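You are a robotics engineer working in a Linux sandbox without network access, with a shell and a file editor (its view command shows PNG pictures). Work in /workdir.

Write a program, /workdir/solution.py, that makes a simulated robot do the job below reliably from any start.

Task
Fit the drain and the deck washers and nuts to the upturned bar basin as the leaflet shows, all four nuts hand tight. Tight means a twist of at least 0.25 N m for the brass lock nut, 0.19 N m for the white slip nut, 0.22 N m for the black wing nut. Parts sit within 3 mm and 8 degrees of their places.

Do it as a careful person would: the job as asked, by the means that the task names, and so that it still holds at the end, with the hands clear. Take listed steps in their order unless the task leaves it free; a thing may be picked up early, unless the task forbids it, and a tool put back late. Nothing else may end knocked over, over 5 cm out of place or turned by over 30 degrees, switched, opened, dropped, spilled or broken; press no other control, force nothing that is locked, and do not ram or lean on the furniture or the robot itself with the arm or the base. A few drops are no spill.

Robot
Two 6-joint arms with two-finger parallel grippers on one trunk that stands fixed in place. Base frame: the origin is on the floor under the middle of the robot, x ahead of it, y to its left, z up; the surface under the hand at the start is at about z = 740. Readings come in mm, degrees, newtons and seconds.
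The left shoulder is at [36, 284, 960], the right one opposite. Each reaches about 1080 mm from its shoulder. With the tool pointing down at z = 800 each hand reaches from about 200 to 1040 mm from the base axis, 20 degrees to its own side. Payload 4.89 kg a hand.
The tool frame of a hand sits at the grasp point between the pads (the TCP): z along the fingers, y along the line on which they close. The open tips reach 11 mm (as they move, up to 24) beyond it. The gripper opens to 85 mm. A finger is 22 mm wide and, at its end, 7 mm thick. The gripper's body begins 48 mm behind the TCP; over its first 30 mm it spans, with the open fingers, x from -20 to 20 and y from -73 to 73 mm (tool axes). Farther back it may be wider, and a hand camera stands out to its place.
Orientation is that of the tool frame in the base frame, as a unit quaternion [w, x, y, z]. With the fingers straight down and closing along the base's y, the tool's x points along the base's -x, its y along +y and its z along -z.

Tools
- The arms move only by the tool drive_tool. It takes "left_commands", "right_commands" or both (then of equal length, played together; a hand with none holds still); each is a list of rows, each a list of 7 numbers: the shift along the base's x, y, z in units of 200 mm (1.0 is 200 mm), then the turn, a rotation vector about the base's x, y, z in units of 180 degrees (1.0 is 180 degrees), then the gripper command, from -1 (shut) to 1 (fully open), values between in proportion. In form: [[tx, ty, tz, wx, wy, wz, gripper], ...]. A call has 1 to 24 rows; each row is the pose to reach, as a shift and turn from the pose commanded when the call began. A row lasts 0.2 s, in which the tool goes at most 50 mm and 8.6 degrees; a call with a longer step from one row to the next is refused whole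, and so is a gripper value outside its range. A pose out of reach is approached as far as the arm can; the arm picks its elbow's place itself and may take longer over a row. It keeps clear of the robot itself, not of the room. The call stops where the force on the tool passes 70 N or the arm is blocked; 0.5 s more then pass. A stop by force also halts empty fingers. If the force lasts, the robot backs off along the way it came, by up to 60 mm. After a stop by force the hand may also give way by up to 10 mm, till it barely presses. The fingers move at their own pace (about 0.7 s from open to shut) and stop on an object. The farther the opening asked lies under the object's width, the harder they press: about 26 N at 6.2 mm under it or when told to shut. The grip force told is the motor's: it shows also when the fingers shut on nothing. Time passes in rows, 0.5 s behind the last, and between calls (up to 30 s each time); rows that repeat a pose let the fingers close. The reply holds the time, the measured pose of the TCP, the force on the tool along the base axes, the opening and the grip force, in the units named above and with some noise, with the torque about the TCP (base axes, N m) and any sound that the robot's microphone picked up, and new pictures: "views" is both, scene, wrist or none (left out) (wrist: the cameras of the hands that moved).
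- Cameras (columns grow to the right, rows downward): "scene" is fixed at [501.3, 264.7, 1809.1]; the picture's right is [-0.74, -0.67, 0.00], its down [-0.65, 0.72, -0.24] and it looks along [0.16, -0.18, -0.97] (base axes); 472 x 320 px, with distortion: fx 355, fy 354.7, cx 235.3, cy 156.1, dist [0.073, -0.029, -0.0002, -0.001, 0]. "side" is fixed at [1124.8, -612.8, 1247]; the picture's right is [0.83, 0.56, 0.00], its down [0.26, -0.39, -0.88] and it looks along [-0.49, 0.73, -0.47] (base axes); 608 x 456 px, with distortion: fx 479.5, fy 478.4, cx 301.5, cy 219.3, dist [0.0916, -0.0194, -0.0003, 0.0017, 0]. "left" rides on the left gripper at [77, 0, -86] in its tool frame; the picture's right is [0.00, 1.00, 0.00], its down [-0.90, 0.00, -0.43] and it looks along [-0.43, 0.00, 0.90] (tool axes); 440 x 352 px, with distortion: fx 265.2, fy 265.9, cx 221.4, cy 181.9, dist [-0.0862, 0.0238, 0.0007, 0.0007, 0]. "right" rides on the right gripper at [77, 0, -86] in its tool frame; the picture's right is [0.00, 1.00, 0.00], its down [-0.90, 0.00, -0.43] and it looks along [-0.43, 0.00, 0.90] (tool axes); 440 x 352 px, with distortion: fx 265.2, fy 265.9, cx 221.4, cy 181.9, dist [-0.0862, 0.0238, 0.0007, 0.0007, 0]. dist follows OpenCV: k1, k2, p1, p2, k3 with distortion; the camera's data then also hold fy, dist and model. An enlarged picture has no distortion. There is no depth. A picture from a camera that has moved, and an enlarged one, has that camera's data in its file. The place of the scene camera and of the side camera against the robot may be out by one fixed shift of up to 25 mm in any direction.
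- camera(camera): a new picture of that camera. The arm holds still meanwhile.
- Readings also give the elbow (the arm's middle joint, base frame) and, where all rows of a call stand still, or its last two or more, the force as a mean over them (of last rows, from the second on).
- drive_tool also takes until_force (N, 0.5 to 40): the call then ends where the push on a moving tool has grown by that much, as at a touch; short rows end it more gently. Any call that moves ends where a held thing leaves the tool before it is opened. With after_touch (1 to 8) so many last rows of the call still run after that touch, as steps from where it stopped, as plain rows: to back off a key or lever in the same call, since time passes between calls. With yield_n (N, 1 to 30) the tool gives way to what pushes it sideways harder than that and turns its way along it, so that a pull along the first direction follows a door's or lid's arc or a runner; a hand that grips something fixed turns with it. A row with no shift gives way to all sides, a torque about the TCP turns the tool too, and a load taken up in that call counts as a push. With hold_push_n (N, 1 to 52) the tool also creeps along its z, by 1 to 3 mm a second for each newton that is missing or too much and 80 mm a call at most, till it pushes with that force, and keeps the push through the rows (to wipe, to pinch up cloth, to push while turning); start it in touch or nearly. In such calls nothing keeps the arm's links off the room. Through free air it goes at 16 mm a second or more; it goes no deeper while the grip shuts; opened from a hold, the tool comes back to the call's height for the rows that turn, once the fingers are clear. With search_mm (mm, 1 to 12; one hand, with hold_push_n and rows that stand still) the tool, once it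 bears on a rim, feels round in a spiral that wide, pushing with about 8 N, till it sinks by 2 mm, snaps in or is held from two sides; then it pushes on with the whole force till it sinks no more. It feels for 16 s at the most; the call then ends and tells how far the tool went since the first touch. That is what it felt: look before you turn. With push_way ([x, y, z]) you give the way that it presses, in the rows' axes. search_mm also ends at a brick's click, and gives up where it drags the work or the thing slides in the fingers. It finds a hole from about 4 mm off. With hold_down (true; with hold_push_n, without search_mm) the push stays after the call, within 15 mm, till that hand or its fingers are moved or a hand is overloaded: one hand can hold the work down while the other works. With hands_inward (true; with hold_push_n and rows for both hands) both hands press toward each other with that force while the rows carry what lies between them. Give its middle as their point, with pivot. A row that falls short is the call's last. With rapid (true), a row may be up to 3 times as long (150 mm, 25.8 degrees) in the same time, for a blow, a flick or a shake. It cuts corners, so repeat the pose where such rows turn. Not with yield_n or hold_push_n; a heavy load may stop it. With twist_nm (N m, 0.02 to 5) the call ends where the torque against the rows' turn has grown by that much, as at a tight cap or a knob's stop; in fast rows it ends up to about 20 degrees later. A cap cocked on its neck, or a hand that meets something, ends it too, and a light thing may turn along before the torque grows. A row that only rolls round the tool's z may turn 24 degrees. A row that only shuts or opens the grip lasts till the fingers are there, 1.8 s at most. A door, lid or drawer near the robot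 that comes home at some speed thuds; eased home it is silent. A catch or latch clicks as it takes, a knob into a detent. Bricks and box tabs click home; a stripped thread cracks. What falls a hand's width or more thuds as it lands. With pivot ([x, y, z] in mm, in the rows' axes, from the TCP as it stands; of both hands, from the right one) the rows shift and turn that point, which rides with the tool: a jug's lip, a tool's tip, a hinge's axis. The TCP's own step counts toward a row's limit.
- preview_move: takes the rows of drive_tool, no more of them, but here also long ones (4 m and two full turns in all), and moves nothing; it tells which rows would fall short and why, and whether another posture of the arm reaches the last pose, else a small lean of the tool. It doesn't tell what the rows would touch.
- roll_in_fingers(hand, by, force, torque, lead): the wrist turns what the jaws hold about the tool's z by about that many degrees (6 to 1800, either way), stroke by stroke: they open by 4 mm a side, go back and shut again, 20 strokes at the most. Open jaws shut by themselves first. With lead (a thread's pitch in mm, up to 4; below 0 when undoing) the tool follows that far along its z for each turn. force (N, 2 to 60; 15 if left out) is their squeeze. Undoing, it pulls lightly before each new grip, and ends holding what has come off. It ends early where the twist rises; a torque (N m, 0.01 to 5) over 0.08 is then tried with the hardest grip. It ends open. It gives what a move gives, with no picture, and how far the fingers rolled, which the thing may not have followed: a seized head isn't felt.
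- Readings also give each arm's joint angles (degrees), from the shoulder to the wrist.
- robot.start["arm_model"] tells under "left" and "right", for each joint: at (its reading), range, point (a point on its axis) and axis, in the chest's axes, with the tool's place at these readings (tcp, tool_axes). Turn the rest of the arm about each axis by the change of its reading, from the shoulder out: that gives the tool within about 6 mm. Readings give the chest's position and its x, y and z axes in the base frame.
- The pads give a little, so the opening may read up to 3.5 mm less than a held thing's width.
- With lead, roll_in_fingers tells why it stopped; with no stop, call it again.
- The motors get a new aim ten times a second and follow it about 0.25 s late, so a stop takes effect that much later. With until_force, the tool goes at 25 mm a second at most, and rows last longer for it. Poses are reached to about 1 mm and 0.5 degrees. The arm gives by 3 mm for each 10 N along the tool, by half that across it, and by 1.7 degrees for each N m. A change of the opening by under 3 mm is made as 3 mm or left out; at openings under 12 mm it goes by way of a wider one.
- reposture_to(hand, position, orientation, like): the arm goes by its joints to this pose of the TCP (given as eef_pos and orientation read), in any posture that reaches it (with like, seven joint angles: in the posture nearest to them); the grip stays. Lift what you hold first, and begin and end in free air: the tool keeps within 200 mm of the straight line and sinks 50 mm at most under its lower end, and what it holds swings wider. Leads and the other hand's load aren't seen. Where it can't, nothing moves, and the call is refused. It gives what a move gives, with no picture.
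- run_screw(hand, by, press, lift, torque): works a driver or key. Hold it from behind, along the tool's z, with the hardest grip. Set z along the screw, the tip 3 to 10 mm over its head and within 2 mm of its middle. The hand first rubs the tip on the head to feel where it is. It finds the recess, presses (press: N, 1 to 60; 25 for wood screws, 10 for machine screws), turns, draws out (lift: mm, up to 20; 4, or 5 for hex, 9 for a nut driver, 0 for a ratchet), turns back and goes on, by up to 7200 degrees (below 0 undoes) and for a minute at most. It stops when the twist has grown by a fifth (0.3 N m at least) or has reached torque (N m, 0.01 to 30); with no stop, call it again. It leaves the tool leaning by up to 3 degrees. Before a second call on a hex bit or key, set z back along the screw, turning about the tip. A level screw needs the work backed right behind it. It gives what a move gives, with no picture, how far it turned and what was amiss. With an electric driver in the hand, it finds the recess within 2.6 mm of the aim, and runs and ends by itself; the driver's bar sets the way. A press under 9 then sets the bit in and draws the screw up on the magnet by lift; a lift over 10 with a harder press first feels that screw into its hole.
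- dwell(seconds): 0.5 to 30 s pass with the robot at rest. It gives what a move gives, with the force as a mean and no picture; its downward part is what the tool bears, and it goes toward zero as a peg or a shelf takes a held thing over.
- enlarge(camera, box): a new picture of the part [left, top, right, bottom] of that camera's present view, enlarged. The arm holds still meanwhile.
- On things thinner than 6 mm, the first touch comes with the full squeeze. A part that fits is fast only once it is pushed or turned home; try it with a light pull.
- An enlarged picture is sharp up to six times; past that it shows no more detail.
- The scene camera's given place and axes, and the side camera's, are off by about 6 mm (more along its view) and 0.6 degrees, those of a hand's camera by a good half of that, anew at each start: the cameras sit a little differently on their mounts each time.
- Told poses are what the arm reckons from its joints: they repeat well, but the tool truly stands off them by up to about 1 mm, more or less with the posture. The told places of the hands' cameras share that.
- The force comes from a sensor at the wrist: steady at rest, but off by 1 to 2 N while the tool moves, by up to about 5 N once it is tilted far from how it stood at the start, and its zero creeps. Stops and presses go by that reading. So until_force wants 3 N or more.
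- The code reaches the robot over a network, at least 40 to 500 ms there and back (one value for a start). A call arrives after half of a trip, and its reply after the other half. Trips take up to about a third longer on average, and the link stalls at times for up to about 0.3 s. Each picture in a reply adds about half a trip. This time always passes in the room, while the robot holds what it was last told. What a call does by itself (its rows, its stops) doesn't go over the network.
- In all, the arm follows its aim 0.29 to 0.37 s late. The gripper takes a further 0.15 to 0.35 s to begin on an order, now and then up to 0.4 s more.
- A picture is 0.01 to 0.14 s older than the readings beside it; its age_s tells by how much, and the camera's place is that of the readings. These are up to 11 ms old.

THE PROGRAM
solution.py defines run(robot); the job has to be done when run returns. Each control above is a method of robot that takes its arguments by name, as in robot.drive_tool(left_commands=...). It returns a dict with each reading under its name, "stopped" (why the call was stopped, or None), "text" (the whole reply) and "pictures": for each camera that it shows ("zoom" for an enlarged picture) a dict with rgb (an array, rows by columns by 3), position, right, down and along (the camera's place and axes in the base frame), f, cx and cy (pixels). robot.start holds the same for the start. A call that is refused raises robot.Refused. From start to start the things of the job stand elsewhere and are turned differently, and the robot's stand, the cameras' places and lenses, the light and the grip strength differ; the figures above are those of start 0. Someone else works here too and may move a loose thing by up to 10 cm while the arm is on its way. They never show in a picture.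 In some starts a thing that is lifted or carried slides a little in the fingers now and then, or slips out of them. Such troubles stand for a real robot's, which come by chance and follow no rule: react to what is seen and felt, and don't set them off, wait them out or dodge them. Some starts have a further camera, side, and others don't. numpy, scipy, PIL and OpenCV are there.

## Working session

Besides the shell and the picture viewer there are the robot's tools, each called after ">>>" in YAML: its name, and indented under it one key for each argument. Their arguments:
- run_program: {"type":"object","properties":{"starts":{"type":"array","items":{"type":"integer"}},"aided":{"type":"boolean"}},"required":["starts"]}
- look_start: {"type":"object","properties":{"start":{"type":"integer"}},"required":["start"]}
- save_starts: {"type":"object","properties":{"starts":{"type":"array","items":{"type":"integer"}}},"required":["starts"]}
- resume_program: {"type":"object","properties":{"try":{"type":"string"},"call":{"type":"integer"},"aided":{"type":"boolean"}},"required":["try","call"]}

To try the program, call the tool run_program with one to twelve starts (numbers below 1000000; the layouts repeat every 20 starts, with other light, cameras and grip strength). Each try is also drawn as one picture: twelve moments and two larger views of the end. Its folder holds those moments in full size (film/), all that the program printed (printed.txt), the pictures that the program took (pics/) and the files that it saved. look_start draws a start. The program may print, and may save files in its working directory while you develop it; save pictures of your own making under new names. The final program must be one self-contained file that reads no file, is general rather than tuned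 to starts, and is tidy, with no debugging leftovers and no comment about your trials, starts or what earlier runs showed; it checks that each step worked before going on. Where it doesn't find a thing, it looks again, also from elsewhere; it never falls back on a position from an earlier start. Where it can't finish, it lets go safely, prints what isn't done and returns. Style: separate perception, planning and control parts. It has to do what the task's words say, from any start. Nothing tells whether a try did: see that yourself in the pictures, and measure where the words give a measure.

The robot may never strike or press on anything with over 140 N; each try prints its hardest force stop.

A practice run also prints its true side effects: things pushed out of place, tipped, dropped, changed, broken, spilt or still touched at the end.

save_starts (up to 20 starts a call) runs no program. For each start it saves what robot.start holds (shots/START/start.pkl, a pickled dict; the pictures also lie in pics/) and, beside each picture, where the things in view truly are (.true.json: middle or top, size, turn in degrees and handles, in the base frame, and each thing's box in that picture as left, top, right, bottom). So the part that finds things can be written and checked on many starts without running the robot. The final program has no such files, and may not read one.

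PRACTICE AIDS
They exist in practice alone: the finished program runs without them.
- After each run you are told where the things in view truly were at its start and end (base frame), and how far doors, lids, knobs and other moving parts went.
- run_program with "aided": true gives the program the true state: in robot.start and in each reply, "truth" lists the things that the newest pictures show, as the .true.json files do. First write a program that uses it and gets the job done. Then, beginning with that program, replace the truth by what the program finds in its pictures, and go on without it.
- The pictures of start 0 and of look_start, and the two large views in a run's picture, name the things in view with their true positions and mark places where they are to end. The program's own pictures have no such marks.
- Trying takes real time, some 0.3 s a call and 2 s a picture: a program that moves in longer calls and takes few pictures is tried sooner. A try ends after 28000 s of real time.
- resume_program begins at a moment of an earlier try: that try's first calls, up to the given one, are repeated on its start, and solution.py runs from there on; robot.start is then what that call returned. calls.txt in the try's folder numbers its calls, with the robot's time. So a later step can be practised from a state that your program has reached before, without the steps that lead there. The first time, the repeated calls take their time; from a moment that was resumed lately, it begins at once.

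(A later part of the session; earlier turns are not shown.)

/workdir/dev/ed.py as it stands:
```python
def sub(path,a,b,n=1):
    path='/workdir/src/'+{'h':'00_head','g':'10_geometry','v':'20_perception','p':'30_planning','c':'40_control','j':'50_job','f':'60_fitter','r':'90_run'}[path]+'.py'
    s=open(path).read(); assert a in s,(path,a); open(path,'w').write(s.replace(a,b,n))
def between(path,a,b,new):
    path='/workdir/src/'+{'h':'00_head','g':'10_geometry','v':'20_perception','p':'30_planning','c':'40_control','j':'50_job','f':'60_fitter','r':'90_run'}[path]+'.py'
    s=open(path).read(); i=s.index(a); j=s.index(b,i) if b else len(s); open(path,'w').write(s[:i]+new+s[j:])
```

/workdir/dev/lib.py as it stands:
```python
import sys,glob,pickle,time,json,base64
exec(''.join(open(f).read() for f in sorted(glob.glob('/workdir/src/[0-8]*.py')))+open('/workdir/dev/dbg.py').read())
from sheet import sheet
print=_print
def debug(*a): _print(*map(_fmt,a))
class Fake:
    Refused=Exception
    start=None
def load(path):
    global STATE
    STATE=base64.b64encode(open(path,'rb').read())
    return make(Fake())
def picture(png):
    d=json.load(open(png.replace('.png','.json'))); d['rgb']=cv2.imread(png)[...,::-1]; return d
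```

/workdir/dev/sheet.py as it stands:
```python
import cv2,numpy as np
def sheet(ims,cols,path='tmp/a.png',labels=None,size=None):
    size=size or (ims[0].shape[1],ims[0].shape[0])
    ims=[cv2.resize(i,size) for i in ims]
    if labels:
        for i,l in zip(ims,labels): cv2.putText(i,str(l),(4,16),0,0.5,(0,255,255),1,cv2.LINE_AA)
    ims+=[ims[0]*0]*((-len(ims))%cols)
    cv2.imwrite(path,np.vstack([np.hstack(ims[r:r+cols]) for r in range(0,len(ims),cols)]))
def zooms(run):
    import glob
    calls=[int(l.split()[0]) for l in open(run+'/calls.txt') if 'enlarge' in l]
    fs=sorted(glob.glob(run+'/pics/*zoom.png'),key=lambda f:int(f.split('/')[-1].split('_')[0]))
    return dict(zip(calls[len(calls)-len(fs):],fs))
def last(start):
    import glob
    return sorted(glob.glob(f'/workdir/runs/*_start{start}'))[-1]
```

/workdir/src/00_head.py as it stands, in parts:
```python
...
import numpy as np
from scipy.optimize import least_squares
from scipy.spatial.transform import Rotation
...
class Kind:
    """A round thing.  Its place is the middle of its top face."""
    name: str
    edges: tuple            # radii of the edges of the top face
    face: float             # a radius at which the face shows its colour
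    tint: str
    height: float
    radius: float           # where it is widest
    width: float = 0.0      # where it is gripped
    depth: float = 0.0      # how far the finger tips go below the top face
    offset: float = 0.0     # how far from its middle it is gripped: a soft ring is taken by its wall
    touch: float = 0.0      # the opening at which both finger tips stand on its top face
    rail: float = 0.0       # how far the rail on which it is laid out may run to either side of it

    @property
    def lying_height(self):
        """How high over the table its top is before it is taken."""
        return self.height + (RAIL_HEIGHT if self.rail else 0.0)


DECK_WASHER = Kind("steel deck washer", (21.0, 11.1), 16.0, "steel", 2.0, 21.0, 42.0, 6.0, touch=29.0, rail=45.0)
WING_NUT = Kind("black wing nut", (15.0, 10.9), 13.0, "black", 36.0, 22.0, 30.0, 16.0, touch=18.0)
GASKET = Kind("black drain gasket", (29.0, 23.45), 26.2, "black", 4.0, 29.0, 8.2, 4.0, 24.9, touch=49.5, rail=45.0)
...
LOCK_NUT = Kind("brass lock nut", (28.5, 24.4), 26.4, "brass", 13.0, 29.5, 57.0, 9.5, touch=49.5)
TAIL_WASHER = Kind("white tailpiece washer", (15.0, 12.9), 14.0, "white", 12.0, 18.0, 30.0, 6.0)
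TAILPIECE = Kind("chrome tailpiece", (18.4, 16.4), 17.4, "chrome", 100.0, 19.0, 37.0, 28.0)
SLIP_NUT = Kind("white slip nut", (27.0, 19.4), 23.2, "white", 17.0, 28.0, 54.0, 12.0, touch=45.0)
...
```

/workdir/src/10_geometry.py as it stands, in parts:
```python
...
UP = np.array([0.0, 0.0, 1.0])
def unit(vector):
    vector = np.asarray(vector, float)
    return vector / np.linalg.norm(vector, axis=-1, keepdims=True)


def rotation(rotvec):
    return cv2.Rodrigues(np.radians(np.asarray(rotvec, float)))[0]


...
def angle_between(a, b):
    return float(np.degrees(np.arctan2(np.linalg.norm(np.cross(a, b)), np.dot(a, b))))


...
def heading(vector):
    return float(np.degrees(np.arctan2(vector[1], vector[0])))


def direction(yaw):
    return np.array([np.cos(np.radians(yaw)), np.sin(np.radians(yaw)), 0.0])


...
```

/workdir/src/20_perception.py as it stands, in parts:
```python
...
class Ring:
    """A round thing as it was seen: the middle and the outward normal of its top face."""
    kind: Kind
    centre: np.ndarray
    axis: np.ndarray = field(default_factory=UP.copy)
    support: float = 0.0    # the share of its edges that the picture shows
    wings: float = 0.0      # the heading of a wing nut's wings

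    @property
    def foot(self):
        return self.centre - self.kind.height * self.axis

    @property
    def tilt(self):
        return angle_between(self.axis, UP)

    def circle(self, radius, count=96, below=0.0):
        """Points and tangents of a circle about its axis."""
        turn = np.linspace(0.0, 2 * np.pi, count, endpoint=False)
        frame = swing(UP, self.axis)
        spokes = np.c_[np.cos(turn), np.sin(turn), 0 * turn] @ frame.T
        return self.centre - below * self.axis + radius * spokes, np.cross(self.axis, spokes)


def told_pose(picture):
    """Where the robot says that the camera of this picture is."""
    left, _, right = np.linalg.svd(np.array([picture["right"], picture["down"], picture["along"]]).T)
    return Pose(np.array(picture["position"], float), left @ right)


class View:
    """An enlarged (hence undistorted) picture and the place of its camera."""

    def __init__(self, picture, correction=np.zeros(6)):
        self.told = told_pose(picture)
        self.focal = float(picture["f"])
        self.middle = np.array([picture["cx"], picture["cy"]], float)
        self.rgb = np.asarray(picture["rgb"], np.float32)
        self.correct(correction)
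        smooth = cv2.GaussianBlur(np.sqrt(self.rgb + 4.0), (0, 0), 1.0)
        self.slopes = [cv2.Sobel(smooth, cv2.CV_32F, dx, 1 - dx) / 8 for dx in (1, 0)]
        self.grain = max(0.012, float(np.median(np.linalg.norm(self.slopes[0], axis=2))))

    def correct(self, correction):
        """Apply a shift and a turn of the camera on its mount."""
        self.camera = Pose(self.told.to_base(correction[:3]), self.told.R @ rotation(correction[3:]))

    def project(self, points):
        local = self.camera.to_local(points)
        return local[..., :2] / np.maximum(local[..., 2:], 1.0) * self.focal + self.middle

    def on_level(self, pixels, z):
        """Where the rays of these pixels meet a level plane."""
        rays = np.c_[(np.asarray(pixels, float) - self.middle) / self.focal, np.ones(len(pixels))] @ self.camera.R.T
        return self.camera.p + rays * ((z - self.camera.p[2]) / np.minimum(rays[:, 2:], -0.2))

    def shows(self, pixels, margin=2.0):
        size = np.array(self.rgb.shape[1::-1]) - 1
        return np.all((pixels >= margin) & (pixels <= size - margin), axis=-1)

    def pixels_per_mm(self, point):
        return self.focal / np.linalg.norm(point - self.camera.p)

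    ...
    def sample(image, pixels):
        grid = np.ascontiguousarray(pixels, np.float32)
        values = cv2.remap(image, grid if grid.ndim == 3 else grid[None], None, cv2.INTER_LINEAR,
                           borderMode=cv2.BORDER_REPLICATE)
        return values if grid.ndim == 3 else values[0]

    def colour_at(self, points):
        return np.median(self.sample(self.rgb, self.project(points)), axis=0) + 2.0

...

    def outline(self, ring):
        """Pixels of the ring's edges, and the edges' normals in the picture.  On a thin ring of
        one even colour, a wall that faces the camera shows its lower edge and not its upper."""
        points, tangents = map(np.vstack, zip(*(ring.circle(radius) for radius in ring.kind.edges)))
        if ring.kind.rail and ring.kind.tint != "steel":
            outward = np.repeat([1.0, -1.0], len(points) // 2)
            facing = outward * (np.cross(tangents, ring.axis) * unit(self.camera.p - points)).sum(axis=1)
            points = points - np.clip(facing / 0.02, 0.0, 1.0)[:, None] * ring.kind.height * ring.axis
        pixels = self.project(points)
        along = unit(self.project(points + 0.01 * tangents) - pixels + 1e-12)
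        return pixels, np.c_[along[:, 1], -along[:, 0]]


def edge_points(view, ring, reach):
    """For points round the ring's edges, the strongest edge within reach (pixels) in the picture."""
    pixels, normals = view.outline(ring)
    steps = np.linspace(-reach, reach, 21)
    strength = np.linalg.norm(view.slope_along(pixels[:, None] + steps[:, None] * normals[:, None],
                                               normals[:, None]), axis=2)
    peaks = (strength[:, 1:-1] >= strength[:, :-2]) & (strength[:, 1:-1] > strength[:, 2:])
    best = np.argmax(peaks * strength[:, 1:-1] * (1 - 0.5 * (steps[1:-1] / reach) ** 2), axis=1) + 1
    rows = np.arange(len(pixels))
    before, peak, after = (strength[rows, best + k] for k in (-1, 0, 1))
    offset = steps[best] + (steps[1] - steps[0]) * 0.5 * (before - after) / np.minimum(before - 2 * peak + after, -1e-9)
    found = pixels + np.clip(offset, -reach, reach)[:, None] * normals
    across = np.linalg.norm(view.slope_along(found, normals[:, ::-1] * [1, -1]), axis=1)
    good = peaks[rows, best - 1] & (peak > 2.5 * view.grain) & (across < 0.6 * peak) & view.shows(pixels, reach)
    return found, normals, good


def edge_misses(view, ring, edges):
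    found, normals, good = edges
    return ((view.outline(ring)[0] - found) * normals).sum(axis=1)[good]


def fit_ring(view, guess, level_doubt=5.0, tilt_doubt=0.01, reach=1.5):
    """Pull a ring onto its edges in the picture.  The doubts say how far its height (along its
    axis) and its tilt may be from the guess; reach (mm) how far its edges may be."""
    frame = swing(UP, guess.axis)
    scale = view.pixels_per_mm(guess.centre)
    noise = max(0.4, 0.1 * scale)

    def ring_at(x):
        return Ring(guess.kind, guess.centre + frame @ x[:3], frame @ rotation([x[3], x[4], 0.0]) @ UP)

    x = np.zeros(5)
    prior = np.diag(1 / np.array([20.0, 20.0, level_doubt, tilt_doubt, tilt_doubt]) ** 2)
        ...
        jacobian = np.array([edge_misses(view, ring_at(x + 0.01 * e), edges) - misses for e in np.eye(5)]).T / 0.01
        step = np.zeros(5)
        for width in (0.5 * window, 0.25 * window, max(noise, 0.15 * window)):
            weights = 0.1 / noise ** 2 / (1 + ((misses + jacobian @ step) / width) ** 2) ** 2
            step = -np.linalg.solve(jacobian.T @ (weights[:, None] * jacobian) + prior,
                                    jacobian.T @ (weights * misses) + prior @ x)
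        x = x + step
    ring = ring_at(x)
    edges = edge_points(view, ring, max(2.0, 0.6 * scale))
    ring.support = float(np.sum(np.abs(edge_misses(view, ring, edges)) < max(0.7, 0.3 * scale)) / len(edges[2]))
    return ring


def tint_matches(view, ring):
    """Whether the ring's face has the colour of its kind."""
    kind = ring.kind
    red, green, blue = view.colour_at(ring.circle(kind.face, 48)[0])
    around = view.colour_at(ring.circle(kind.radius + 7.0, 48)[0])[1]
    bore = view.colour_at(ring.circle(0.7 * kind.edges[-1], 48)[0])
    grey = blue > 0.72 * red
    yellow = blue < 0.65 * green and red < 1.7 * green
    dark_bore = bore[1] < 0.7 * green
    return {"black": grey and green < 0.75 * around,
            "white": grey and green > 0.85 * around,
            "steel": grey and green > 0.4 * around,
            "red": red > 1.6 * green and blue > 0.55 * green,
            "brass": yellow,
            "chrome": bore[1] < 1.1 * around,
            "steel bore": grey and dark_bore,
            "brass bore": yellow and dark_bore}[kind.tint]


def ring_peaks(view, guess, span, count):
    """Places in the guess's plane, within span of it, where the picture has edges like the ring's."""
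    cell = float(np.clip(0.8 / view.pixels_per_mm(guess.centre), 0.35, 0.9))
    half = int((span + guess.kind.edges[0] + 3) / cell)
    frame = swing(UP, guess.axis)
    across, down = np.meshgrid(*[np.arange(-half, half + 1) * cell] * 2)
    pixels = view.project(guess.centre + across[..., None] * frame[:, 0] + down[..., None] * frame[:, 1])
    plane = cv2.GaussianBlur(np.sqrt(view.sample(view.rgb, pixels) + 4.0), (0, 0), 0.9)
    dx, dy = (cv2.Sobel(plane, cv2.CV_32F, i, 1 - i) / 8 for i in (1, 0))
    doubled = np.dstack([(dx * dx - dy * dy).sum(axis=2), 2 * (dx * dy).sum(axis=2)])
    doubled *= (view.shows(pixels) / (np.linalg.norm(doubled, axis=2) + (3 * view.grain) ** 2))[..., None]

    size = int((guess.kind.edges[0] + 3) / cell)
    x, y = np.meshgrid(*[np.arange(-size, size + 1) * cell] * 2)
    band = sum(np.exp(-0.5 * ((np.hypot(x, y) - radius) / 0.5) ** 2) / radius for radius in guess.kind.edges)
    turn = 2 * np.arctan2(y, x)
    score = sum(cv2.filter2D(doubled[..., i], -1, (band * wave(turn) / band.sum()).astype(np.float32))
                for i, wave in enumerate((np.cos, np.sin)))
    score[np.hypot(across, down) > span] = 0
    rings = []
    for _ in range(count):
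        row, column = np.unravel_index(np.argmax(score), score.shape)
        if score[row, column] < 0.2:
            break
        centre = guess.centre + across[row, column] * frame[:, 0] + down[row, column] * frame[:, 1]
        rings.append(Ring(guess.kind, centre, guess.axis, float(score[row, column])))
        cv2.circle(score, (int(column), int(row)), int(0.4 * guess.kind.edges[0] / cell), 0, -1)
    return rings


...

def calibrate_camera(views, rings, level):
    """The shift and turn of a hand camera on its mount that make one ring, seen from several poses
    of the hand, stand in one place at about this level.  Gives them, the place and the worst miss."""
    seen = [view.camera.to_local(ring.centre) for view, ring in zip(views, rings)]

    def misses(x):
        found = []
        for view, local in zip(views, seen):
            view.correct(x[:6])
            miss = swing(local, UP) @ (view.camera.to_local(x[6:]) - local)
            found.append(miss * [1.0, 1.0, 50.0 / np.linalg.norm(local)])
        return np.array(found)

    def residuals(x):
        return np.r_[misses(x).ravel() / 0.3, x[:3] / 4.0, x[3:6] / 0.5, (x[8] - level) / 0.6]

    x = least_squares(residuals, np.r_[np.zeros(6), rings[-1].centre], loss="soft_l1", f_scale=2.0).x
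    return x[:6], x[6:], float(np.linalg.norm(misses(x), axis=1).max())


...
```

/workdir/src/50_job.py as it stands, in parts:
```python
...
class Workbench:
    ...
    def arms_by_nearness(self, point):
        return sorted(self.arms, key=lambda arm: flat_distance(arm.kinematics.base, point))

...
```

View /workdir/tmp/a.png

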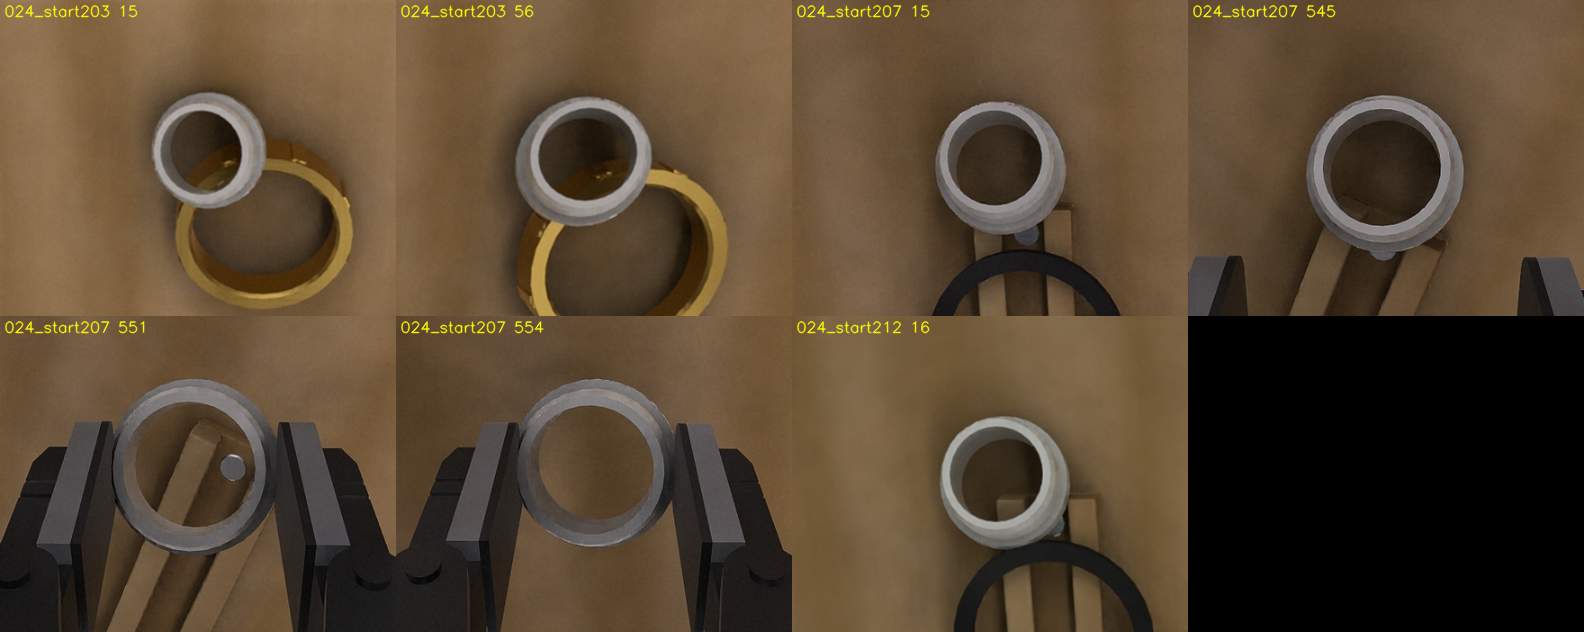

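```bash
cd /workdir/dev && cp -r ../src ../src_024 && cat > e2.py <<'E'
from ed import *
sub('h','''    rail: float = 0.0       # how far the rail on which it is laid out may run to either side of it
''','''    rail: float = 0.0       # how far the rail on which it is laid out may run to either side of it
    flange: tuple = ()      # the radius and the thickness of a flange round its foot

    @property
    def topples(self):
        return self.height > self.radius
''')
sub('h','36.0, 22.0, 30.0, 16.0, touch=18.0)','36.0, 22.0, 30.0, 16.0, touch=18.0,\n                flange=(18.0, 4.0))')
sub('h','12.0, 18.0, 30.0, 6.0)','12.0, 18.0, 30.0, 6.0, flange=(18.0, 4.0))')
sub('h','100.0, 19.0, 37.0, 28.0)','100.0, 19.0, 37.0, 28.0, flange=(21.5, 2.5))')
sub('v','''    @property
    def tilt(self):
        return angle_between(self.axis, UP)
''','''    @property
    def middle(self):
        return self.centre - self.kind.height / 2 * self.axis

    @property
    def tilt(self):
        return angle_between(self.axis, UP)

    @property
    def toppled(self):
        return self.tilt > 60.0
''')
sub('v','''np.cross(self.axis, spokes)


def told_pose''','''np.cross(self.axis, spokes)

    def face_edges(self, eye):
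        """Points and tangents of the edges of its top face.  On a thin ring of one even colour,
        a wall that faces the eye shows its lower edge and not its upper."""
        points, tangents = map(np.vstack, zip(*(self.circle(radius) for radius in self.kind.edges)))
        if self.kind.rail and self.kind.tint != "steel":
            outward = np.repeat([1.0, -1.0], len(points) // 2)
            facing = outward * (np.cross(tangents, self.axis) * unit(eye - points)).sum(axis=1)
            points = points - np.clip(facing / 0.02, 0.0, 1.0)[:, None] * self.kind.height * self.axis
        return points, tangents

    def side_edges(self, eye):
        """Points and tangents of the rims and the two flanks that its side shows to an eye."""
        body, height, (flange, thickness) = self.kind.edges[0], self.kind.height, self.kind.flange
        out = np.cross(self.axis, np.cross(eye - self.centre, self.axis))
        turn = np.linspace(-1.0, 1.0, 36)[:, None] * np.arccos(min(0.9, body / np.linalg.norm(out)))
        spokes = np.cos(turn) * unit(out) + np.sin(turn) * np.cross(self.axis, unit(out))
        rims = [(self.centre - below * self.axis + radius * spokes, np.cross(self.axis, spokes))
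                for radius, below in ((body, 0.0), (flange, height - thickness), (flange, height))]
        depths = np.linspace(0.0, height, int(height / 2.5))[:, None]
        radii = np.where(depths > height - thickness, flange, body)
        flanks = [(self.centre - depths * self.axis + radii * spoke, 0 * depths + self.axis) for spoke in spokes[[0, -1]]]
        return tuple(map(np.vstack, zip(*rims, *flanks)))


def told_pose''')
between('v','    def outline(self, ring):','def edge_points','''    def outline(self, ring, whole=False):
        """Pixels of the ring's edges, and the edges' normals in the picture.  They are those of
        its top face or, if it is toppled, of its side; the whole outline has both."""
        edges = [] if ring.toppled else [ring.face_edges(self.camera.p)]
        if ring.toppled or whole and ring.kind.flange:
            edges.append(ring.side_edges(self.camera.p))
        points, tangents = map(np.vstack, zip(*edges))
        pixels = self.project(points)
        along = unit(self.project(points + 0.01 * tangents) - pixels + 1e-12)
        return pixels, np.c_[along[:, 1], -along[:, 0]]

    def edge_field(self, plane):
        """For each pixel of a resampled picture, its edge's normal as a complex number of twice that
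        angle; its length goes from 0 for no edge to 1 for a clear one."""
        smooth = cv2.GaussianBlur(np.sqrt(plane + 4.0), (0, 0), 0.9)
        slope = (cv2.Sobel(smooth, cv2.CV_32F, 1, 0) + 1j * cv2.Sobel(smooth, cv2.CV_32F, 0, 1)) / 8
        doubled = (slope * slope).sum(axis=2)
        return doubled / (np.abs(doubled) + (3 * self.grain) ** 2)


''')
sub('v','''    plane = cv2.GaussianBlur(np.sqrt(view.sample(view.rgb, pixels) + 4.0), (0, 0), 0.9)
    dx, dy = (cv2.Sobel(plane, cv2.CV_32F, i, 1 - i) / 8 for i in (1, 0))
    doubled = np.dstack([(dx * dx - dy * dy).sum(axis=2), 2 * (dx * dy).sum(axis=2)])
    doubled *= (view.shows(pixels) / (np.linalg.norm(doubled, axis=2) + (3 * view.grain) ** 2))[..., None]
''','''    edges = view.edge_field(view.sample(view.rgb, pixels)) * view.shows(pixels)
''')
sub('v','''    score = sum(cv2.filter2D(doubled[..., i], -1, (band * wave(turn) / band.sum()).astype(np.float32))
                for i, wave in enumerate((np.cos, np.sin)))
''','''    score = sum(cv2.filter2D(np.float32(part), -1, np.float32(band * wave(turn) / band.sum()))
                for part, wave in ((edges.real, np.cos), (edges.imag, np.sin)))
''')
sub('v','''    def ring_at(x):
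        return Ring(guess.kind, guess.centre + frame @ x[:3], frame @ rotation([x[3], x[4], 0.0]) @ UP)
''','''    def ring_at(x):
        shift = x[:3] if guess.toppled else frame @ x[:3]
        return Ring(guess.kind, guess.centre + shift, frame @ rotation([x[3], x[4], 0.0]) @ UP)
''')
sub('v','''The doubts say how far its height (along its
    axis) and its tilt may be''','''The doubts say how far its height and its
    tilt may be''')
sub('v','''def calibrate_camera(''','''def resting_poses(kind, point):
    """Ways in which a part may have come to rest on a point: upright, leaning or toppled."""
    leans = [(0.0, 0.0)] + [(tilt, yaw) for tilt, step in ((14.0, 60.0), (27.0, 30.0), (40.0, 30.0))
                            for yaw in np.arange(0.0, 360.0, step)]
    if kind.topples:
        leans += [(90.0, yaw) for yaw in np.arange(0.0, 360.0, 400.0 / kind.height)]
    for tilt, yaw in leans:
        axis = rotation(tilt * direction(yaw)) @ UP
        rise = kind.height / 2 * axis[2] + (kind.flange or kind.edges)[0] * np.hypot(*axis[:2])
        yield Ring(kind, point + rise * UP + kind.height / 2 * axis, axis)


def match_poses(view, guesses, span):
    """The best fitting of these poses of a part, each shifted across the picture within span; or None."""
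    shrink = min(1.0, 1.3 / view.pixels_per_mm(guesses[0].middle))
    reach = int(span * shrink * view.pixels_per_mm(guesses[0].middle))
    plane = cv2.resize(view.rgb, None, fx=shrink, fy=shrink, interpolation=cv2.INTER_AREA)
    windows = sliding_window_view(np.pad(view.edge_field(plane), 2 * reach), (2 * reach + 1,) * 2)
    peaks = []
    for guess in guesses:
        pixels, normals = view.outline(guess, whole=True)
        columns, rows = np.clip(np.rint((pixels + 0.5) * shrink - 0.5) + reach, 0, np.array(windows.shape[1::-1]) - 1).astype(int).T
        score = np.tensordot(np.complex64((normals @ [1, -1j]) ** 2), windows[rows, columns], 1).real / len(pixels)
        shift = (np.array(np.unravel_index(np.argmax(score), score.shape)[::-1]) - reach) / shrink
        middle = view.on_level([view.project(guess.middle) + shift], guess.middle[2])[0]
        peaks.append(Ring(guess.kind, guess.centre + middle - guess.middle, guess.axis, score.max()))
    rings = []
    for peak in sorted(peaks, key=lambda ring: -ring.support)[:6]:
        ring = fit_ring(view, peak, 5.0, 6.0, reach=2.0)
        ring.support = edge_support(view, ring, whole=True)
        rings.append(ring)
    return max((ring for ring in rings if tint_matches(view, ring)), key=lambda ring: ring.support, default=None)


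def calibrate_camera(''')
sub('v','''def edge_points(view, ring, reach):
    """For points round the ring's edges, the strongest edge within reach (pixels) in the picture."""
    pixels, normals = view.outline(ring)
''','''def edge_points(view, ring, reach, whole=False):
    """For points round the ring's edges, the strongest edge within reach (pixels) in the picture."""
    pixels, normals = view.outline(ring, whole)
''')
between('v','def edge_misses','def fit_ring','''def edge_misses(view, ring, edges, whole=False):
    found, normals, good = edges
    return ((view.outline(ring, whole)[0] - found) * normals).sum(axis=1)[good]


def edge_support(view, ring, whole=False):
    """The share of the ring's edges that the picture shows."""
    scale = view.pixels_per_mm(ring.centre)
    edges = edge_points(view, ring, max(2.0, 0.6 * scale), whole)
    return float(np.sum(np.abs(edge_misses(view, ring, edges, whole)) < max(0.7, 0.3 * scale)) / len(edges[2]))


''')
sub('v','''    edges = edge_points(view, ring, max(2.0, 0.6 * scale))
    ring.support = float(np.sum(np.abs(edge_misses(view, ring, edges)) < max(0.7, 0.3 * scale)) / len(edges[2]))
''','''    ring.support = edge_support(view, ring)
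''')
sub('v','''    red, green, blue = view.colour_at(ring.circle(kind.face, 48)[0])
    around = view.colour_at(ring.circle(kind.radius + 7.0, 48)[0])[1]
''','''    level = Ring(kind, ring.middle) if ring.toppled else ring
    red, green, blue = view.colour_at(level.circle(10.0 if ring.toppled else kind.face, 48)[0])
    around = view.colour_at(level.circle(kind.radius + (14.0 if ring.toppled else 7.0), 48)[0])[1]
''')
sub('v','''"chrome": bore[1] < 1.1 * around,''','''"chrome": grey if ring.toppled else bore[1] < 1.1 * around,''')
sub('h','from scipy.optimize','from numpy.lib.stride_tricks import sliding_window_view\nfrom scipy.optimize')
E
python3 e2.py && cat > t2.py <<'E'
from lib import *
from sheet import *
def draw(v,r):
    im=np.ascontiguousarray(np.uint8(v.rgb[...,::-1]))
    if r is not None:
        for p in v.outline(r,True)[0]: cv2.circle(im,tuple(np.rint(p).astype(int)),1,(0,255,0),-1)
    return im
if __name__=='__main__':
  ims=[]
  for run,state,calls,kind,P in [('025_start210','024_start210/state_trouble163',None,WING_NUT,(780,359)),('026_start207','024_start207/state_trouble596',None,TAILPIECE,(752,-357)),
     ('024_start203','024_start203/state_trouble566',[15,56],TAIL_WASHER,(707,479)),('024_start207','024_start207/state_trouble596',[15,545],TAIL_WASHER,(548,405))]:
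    j=load(f'../runs/{state}.pkl'); z=zooms('../runs/'+run); arm=j.arms_by_nearness(P)[0]
    for k in calls or z:
        v=View(picture(z[k]),arm.correction); t=time.time()
        r=match_poses(v,list(resting_poses(kind,np.array([P[0]+8,P[1]-6,740.]))),25)
        print(run,k,r and (r.middle,round(r.tilt),round(heading(r.axis)),round(r.support,2)),round(time.time()-t,1))
        ims.append(draw(v,r))
  sheet(ims,4,path='../tmp/a.png',size=(396,316))
E
python3 t2.py
```

```text
025_start210 167 (array([778.7, 360.8, 757. ]), 94, -168, 0.54) 0.2
025_start210 170 (array([776.4, 360. , 761. ]), 89, -170, 0.39) 0.2
025_start210 173 (array([779.7, 354.9, 756.6]), 92, -168, 0.5) 0.2
025_start210 177 (array([779.9, 359.8, 757. ]), 96, -168, 0.82) 0.2
025_start210 180 (array([776.3, 358.5, 757.2]), 89, -169, 0.67) 0.2
025_start210 182 (array([780.3, 355.7, 759. ]), 96, -168, 0.56) 0.2
026_start207 600 (array([ 754. , -353.1,  765.1]), 90, 59, 0.3) 0.4
026_start207 603 (array([ 752.1, -355.8,  757.9]), 90, -121, 0.58) 0.2
026_start207 606 (array([ 751.4, -358. ,  764.5]), 91, -121, 0.36) 0.2
026_start207 610 (array([ 752.5, -355. ,  763.4]), 85, 60, 0.43) 0.2
026_start207 613 (array([ 749.2, -357.6,  762. ]), 88, -123, 0.53) 0.2
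026_start207 615 (array([ 751.3, -357.6,  759.2]), 89, 59, 0.32) 0.4
024_start203 15 (array([708.5, 477.6, 754.6]), 31, -150, 0.83) 0.2
024_start203 56 (array([707.8, 478.3, 753.8]), 30, -150, 0.85) 0.2
024_start207 15 (array([546.7, 404.8, 751.7]), 24, 180, 0.93) 0.2
024_start207 545 (array([547.1, 404. , 751.9]), 23, -180, 0.92) 0.2
```

View /workdir/tmp/a.png

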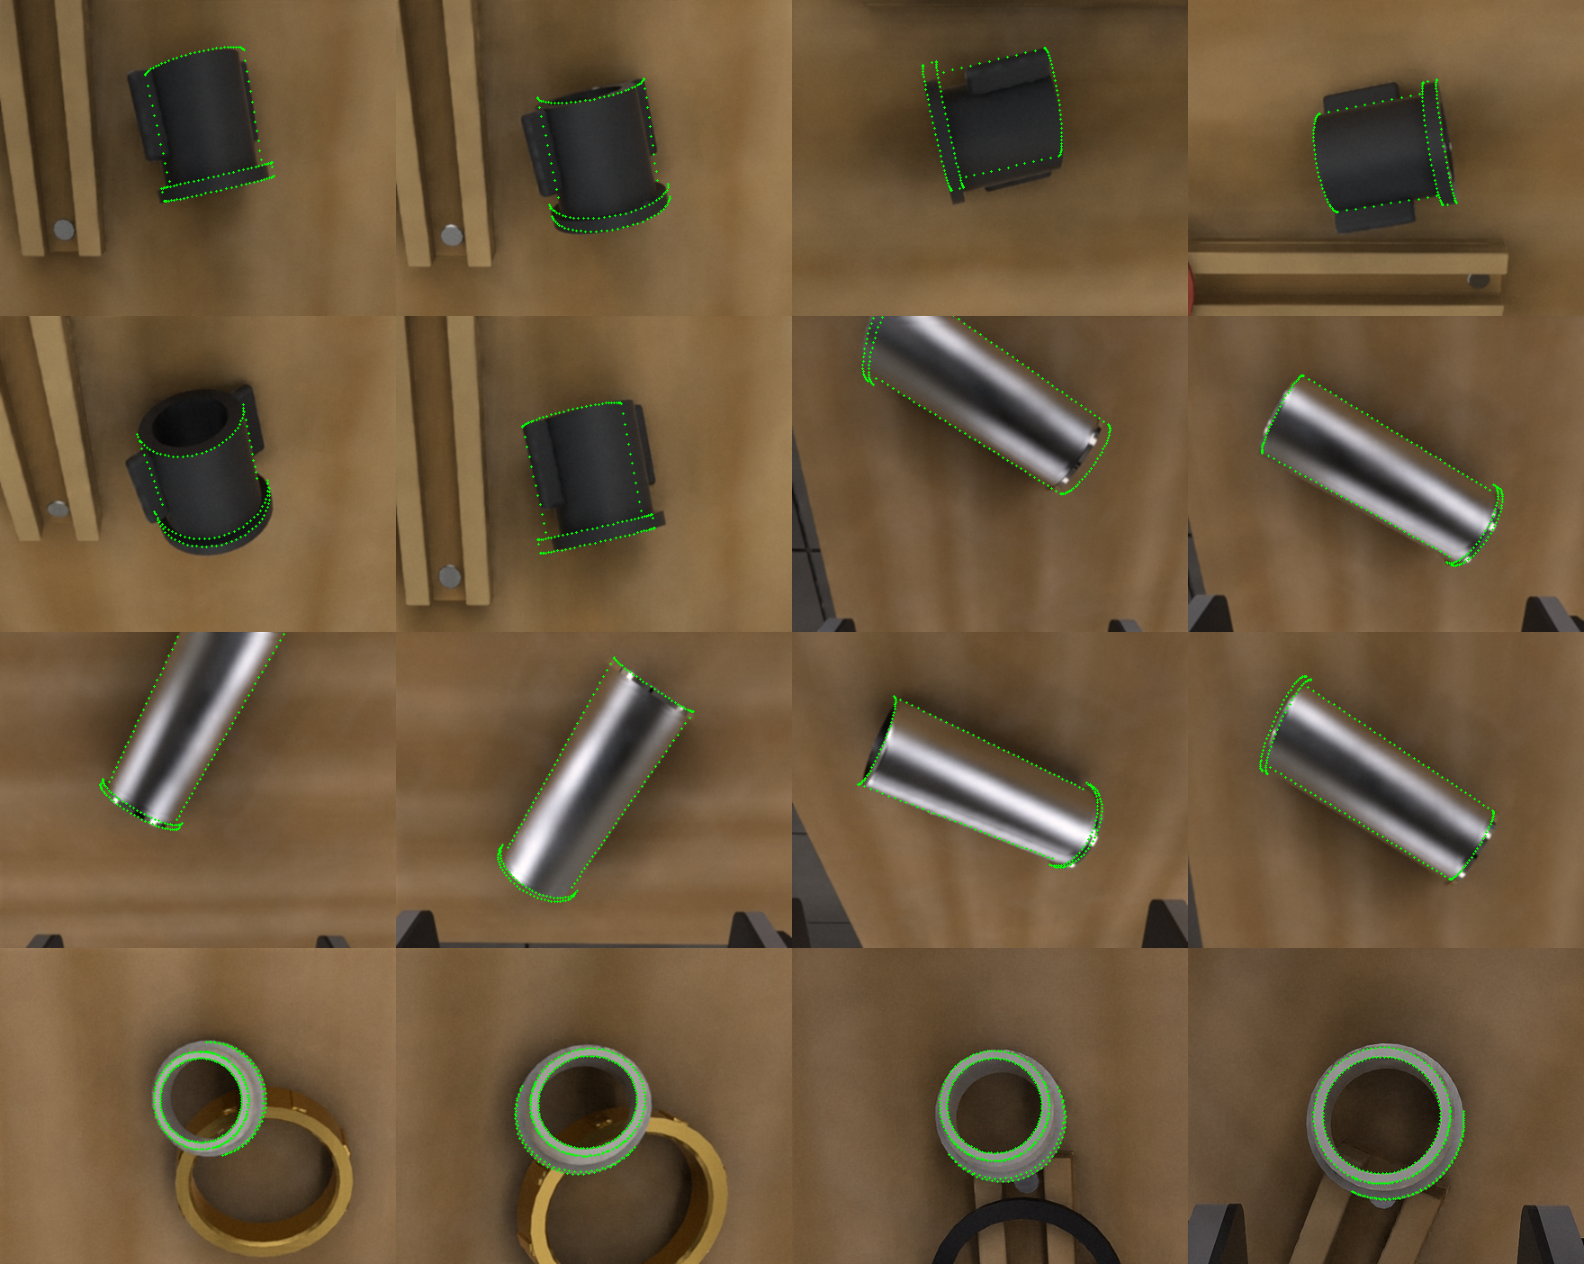

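```bash
cd /workdir/dev && cat > t3.py <<'E'
from lib import *
from sheet import *
j=load('../runs/024_start207/state_trouble596.pkl'); z=zooms('../runs/026_start207'); arm=j.arms[1]
ax=direction(-121.5); mid=np.array([751.8,-356.8,760.]); ims=[]
for k in z:
    v=View(picture(z[k]),arm.correction)
    for s in (1,-1):
        e=mid+s*50*ax; side=np.cross(UP,ax)
        a,b=np.meshgrid(np.arange(-28,28,.2),np.arange(-14,10,.2))
        h=np.sqrt(np.clip(18.4**2-a*a,0,None))
        P=e+a[...,None]*side+b[...,None]*s*ax+h[...,None]*UP
        ims.append(np.uint8(v.sample(v.rgb,v.project(P))[...,::-1]))
sheet(ims,4,path='../tmp/a.png',size=(392,168))
E
python3 t3.py
```

```text
(no output)
```

View /workdir/tmp/a.png

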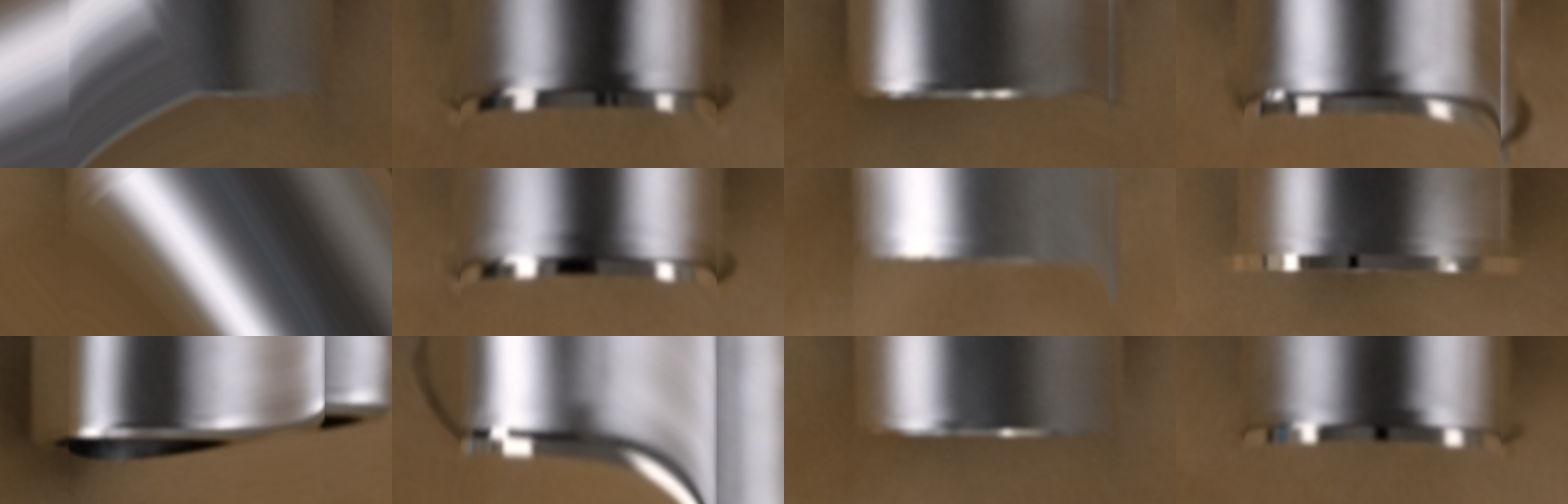

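```bash
cd /workdir/dev && cat > e3.py <<'E'
from ed import *
sub('h','flange=(21.5, 2.5)','flange=(21.0, 2.0)')
sub('h','''    flange: tuple = ()      # the radius and the thickness of a flange round its foot
''','''    flange: tuple = ()      # the radius and the thickness of a flange round its foot
    wings: float = 0.0      # how far down from its top face its wings reach
''')
sub('h','flange=(18.0, 4.0))\nGASKET','flange=(18.0, 4.0), wings=24.0)\nGASKET')
sub('v','''        return self.tilt > 60.0
''','''        return self.tilt > 60.0

    @property
    def inverted(self):
        return self.tilt > 135.0

    def reversed(self):
        return Ring(self.kind, self.foot, -self.axis, self.support)
''')
sub('v','''        points, tangents = map(np.vstack, zip(*(self.circle(radius) for radius in self.kind.edges)))
''','''        if self.inverted:
            circles = [self.circle(radius, below=self.kind.height) for radius in (self.kind.flange[0], self.kind.edges[-1])]
        else:
            circles = [self.circle(radius) for radius in self.kind.edges]
        points, tangents = map(np.vstack, zip(*circles))
''')
sub('v','''of the edges of its top face.  On a thin''','''of the edges of its upper face.  On a thin''')
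sub('v','np.linspace(0.0, height, int(height / 2.5))[:, None]','np.linspace(self.kind.wings, height, 30)[:, None]')
between('v','''        """Pixels of the ring's edges, and''','        points, tangents = map(np.vstack, zip(*edges))','''        """Pixels of the ring's edges, and the edges' normals in the picture.  They are those of
        its upper face or, if it lies on its side, of that; the whole outline has both."""
        lying = ring.toppled and not ring.inverted
        edges = [] if lying else [ring.face_edges(self.camera.p)]
        if lying or whole and ring.kind.flange and not ring.inverted:
            edges.append(ring.side_edges(self.camera.p))
''')
sub('v','''    level = Ring(kind, ring.middle) if ring.toppled else ring
    red, green, blue = view.colour_at(level.circle(10.0 if ring.toppled else kind.face, 48)[0])
''','''    level = Ring(kind, ring.foot if ring.inverted else ring.middle) if ring.toppled else ring
    red, green, blue = view.colour_at(level.circle(12.0 if ring.toppled else kind.face, 48)[0])
''')
sub('v','"chrome": grey if ring.toppled else','"chrome": ring.inverted or grey if ring.toppled else')
between('v','def resting_poses','def match_poses','''def resting(kind, point, axis):
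    """A part with this axis that rests on a level surface, its middle over point."""
    rise = kind.height / 2 * abs(axis[2]) + (kind.flange or kind.edges)[0] * np.hypot(axis[0], axis[1])
    return Ring(kind, point + rise * UP + kind.height / 2 * axis, axis)


def resting_poses(kind, point):
    """Ways in which a part may have come to rest on a point: upright, leaning, lying or inverted."""
    leans = [(0.0, 360.0), (14.0, 60.0), (27.0, 30.0), (40.0, 30.0)]
    if kind.topples:
        leans += [(90.0, 400.0 / kind.height), (179.0, 360.0)]
    return [resting(kind, point, rotation(tilt * direction(yaw)) @ UP)
            for tilt, step in leans for yaw in np.arange(0.0, 360.0, step)]


''')
sub('v','''def calibrate_camera(''','''def flange_last(view, tube):
    """A lying tube, turned so that its foot is the end that shows more edges across it: the flange."""
    along, across = np.meshgrid(np.arange(-9.0, 9.0, 0.2), np.arange(-24.0, 24.0, 0.4))
    patch = 12.0 * UP + along[..., None] * tube.axis + across[..., None] * unit(np.cross(UP, tube.axis))
    marks = []
    for end in (tube.centre, tube.foot):
        plane = cv2.GaussianBlur(np.sqrt(view.sample(view.rgb, view.project(end + patch)) + 4.0), (0, 0), 1.0)
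        marks.append(np.minimum(np.linalg.norm(np.diff(plane, axis=1), axis=2), 0.3).mean())
    debug("ends", marks[1] / marks[0])
    return tube if marks[1] > marks[0] else tube.reversed()


def new_spots(before, after, level):
    """Pixels of a wide picture round which it has edges that an earlier one lacks, the most first."""
    rows, columns = np.indices(after.rgb.shape[:2])
    pixels = before.project(after.on_level(np.c_[columns.ravel(), rows.ravel()], level)).reshape(*rows.shape, 2)
    old, new = (np.linalg.norm(np.hypot(*view.slopes), axis=2) for view in (before, after))
    old = before.sample(cv2.dilate(old, np.ones((5, 5))), pixels)
    fresh = (new > 1.5 * old + 3.0 * after.grain + 0.05) & before.shows(pixels)
    count, labels = cv2.connectedComponents(cv2.dilate(fresh.astype(np.uint8), np.ones((19, 19))))
    spots = [np.argwhere(fresh & (labels == label))[:, ::-1] for label in range(1, count)]
    return [(spot.min(axis=0) + spot.max(axis=0)) / 2 for spot in sorted(spots, key=len, reverse=True) if len(spot) > 50]


def calibrate_camera(''')
E
python3 e3.py && sed -i 's/        print(run,k,r and/        if r is not None and kind is TAILPIECE: r=flange_last(v,r)\n        print(run,k,r and/' t2.py && python3 t2.py
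```

```text
025_start210 167 (array([779.3, 359.3, 756.6]), 95, -168, 0.73) 0.3
025_start210 170 (array([779.8, 359.2, 756.6]), 95, -168, 0.8) 0.3
025_start210 173 (array([779.6, 359.2, 756.1]), 95, -168, 0.74) 0.3
025_start210 177 (array([779.8, 359.5, 756.5]), 95, -168, 0.83) 0.2
025_start210 180 (array([782.3, 357.5, 755.5]), 95, -161, 0.51) 0.2
025_start210 182 (array([779.5, 359.3, 756. ]), 95, -168, 0.79) 0.2
ends 1.13
026_start207 600 (array([ 752. , -356. ,  761.8]), 89, 58, 0.27) 0.2
ends 1.38
026_start207 603 (array([ 752.1, -355.9,  757.9]), 90, -121, 0.54) 0.2
ends 0.79
026_start207 606 (array([ 751.5, -357.8,  764.4]), 89, 59, 0.38) 0.2
ends 1.40
026_start207 610 (array([ 752.6, -355. ,  763.9]), 94, -120, 0.44) 0.3
ends 0.86
026_start207 613 (array([ 749.6, -357.7,  761.8]), 91, 56, 0.66) 0.2
ends 1.27
026_start207 615 (array([ 752.7, -356.5,  759.3]), 92, -122, 0.35) 0.3
024_start203 15 (array([708.8, 477.5, 753.6]), 29, -151, 0.85) 0.2
024_start203 56 (array([707.8, 478.3, 753.8]), 30, -150, 0.87) 0.2
024_start207 15 (array([546.7, 404.8, 751.7]), 24, 180, 0.94) 0.2
024_start207 545 (array([547.1, 404. , 751.9]), 23, -180, 0.93) 0.3
```

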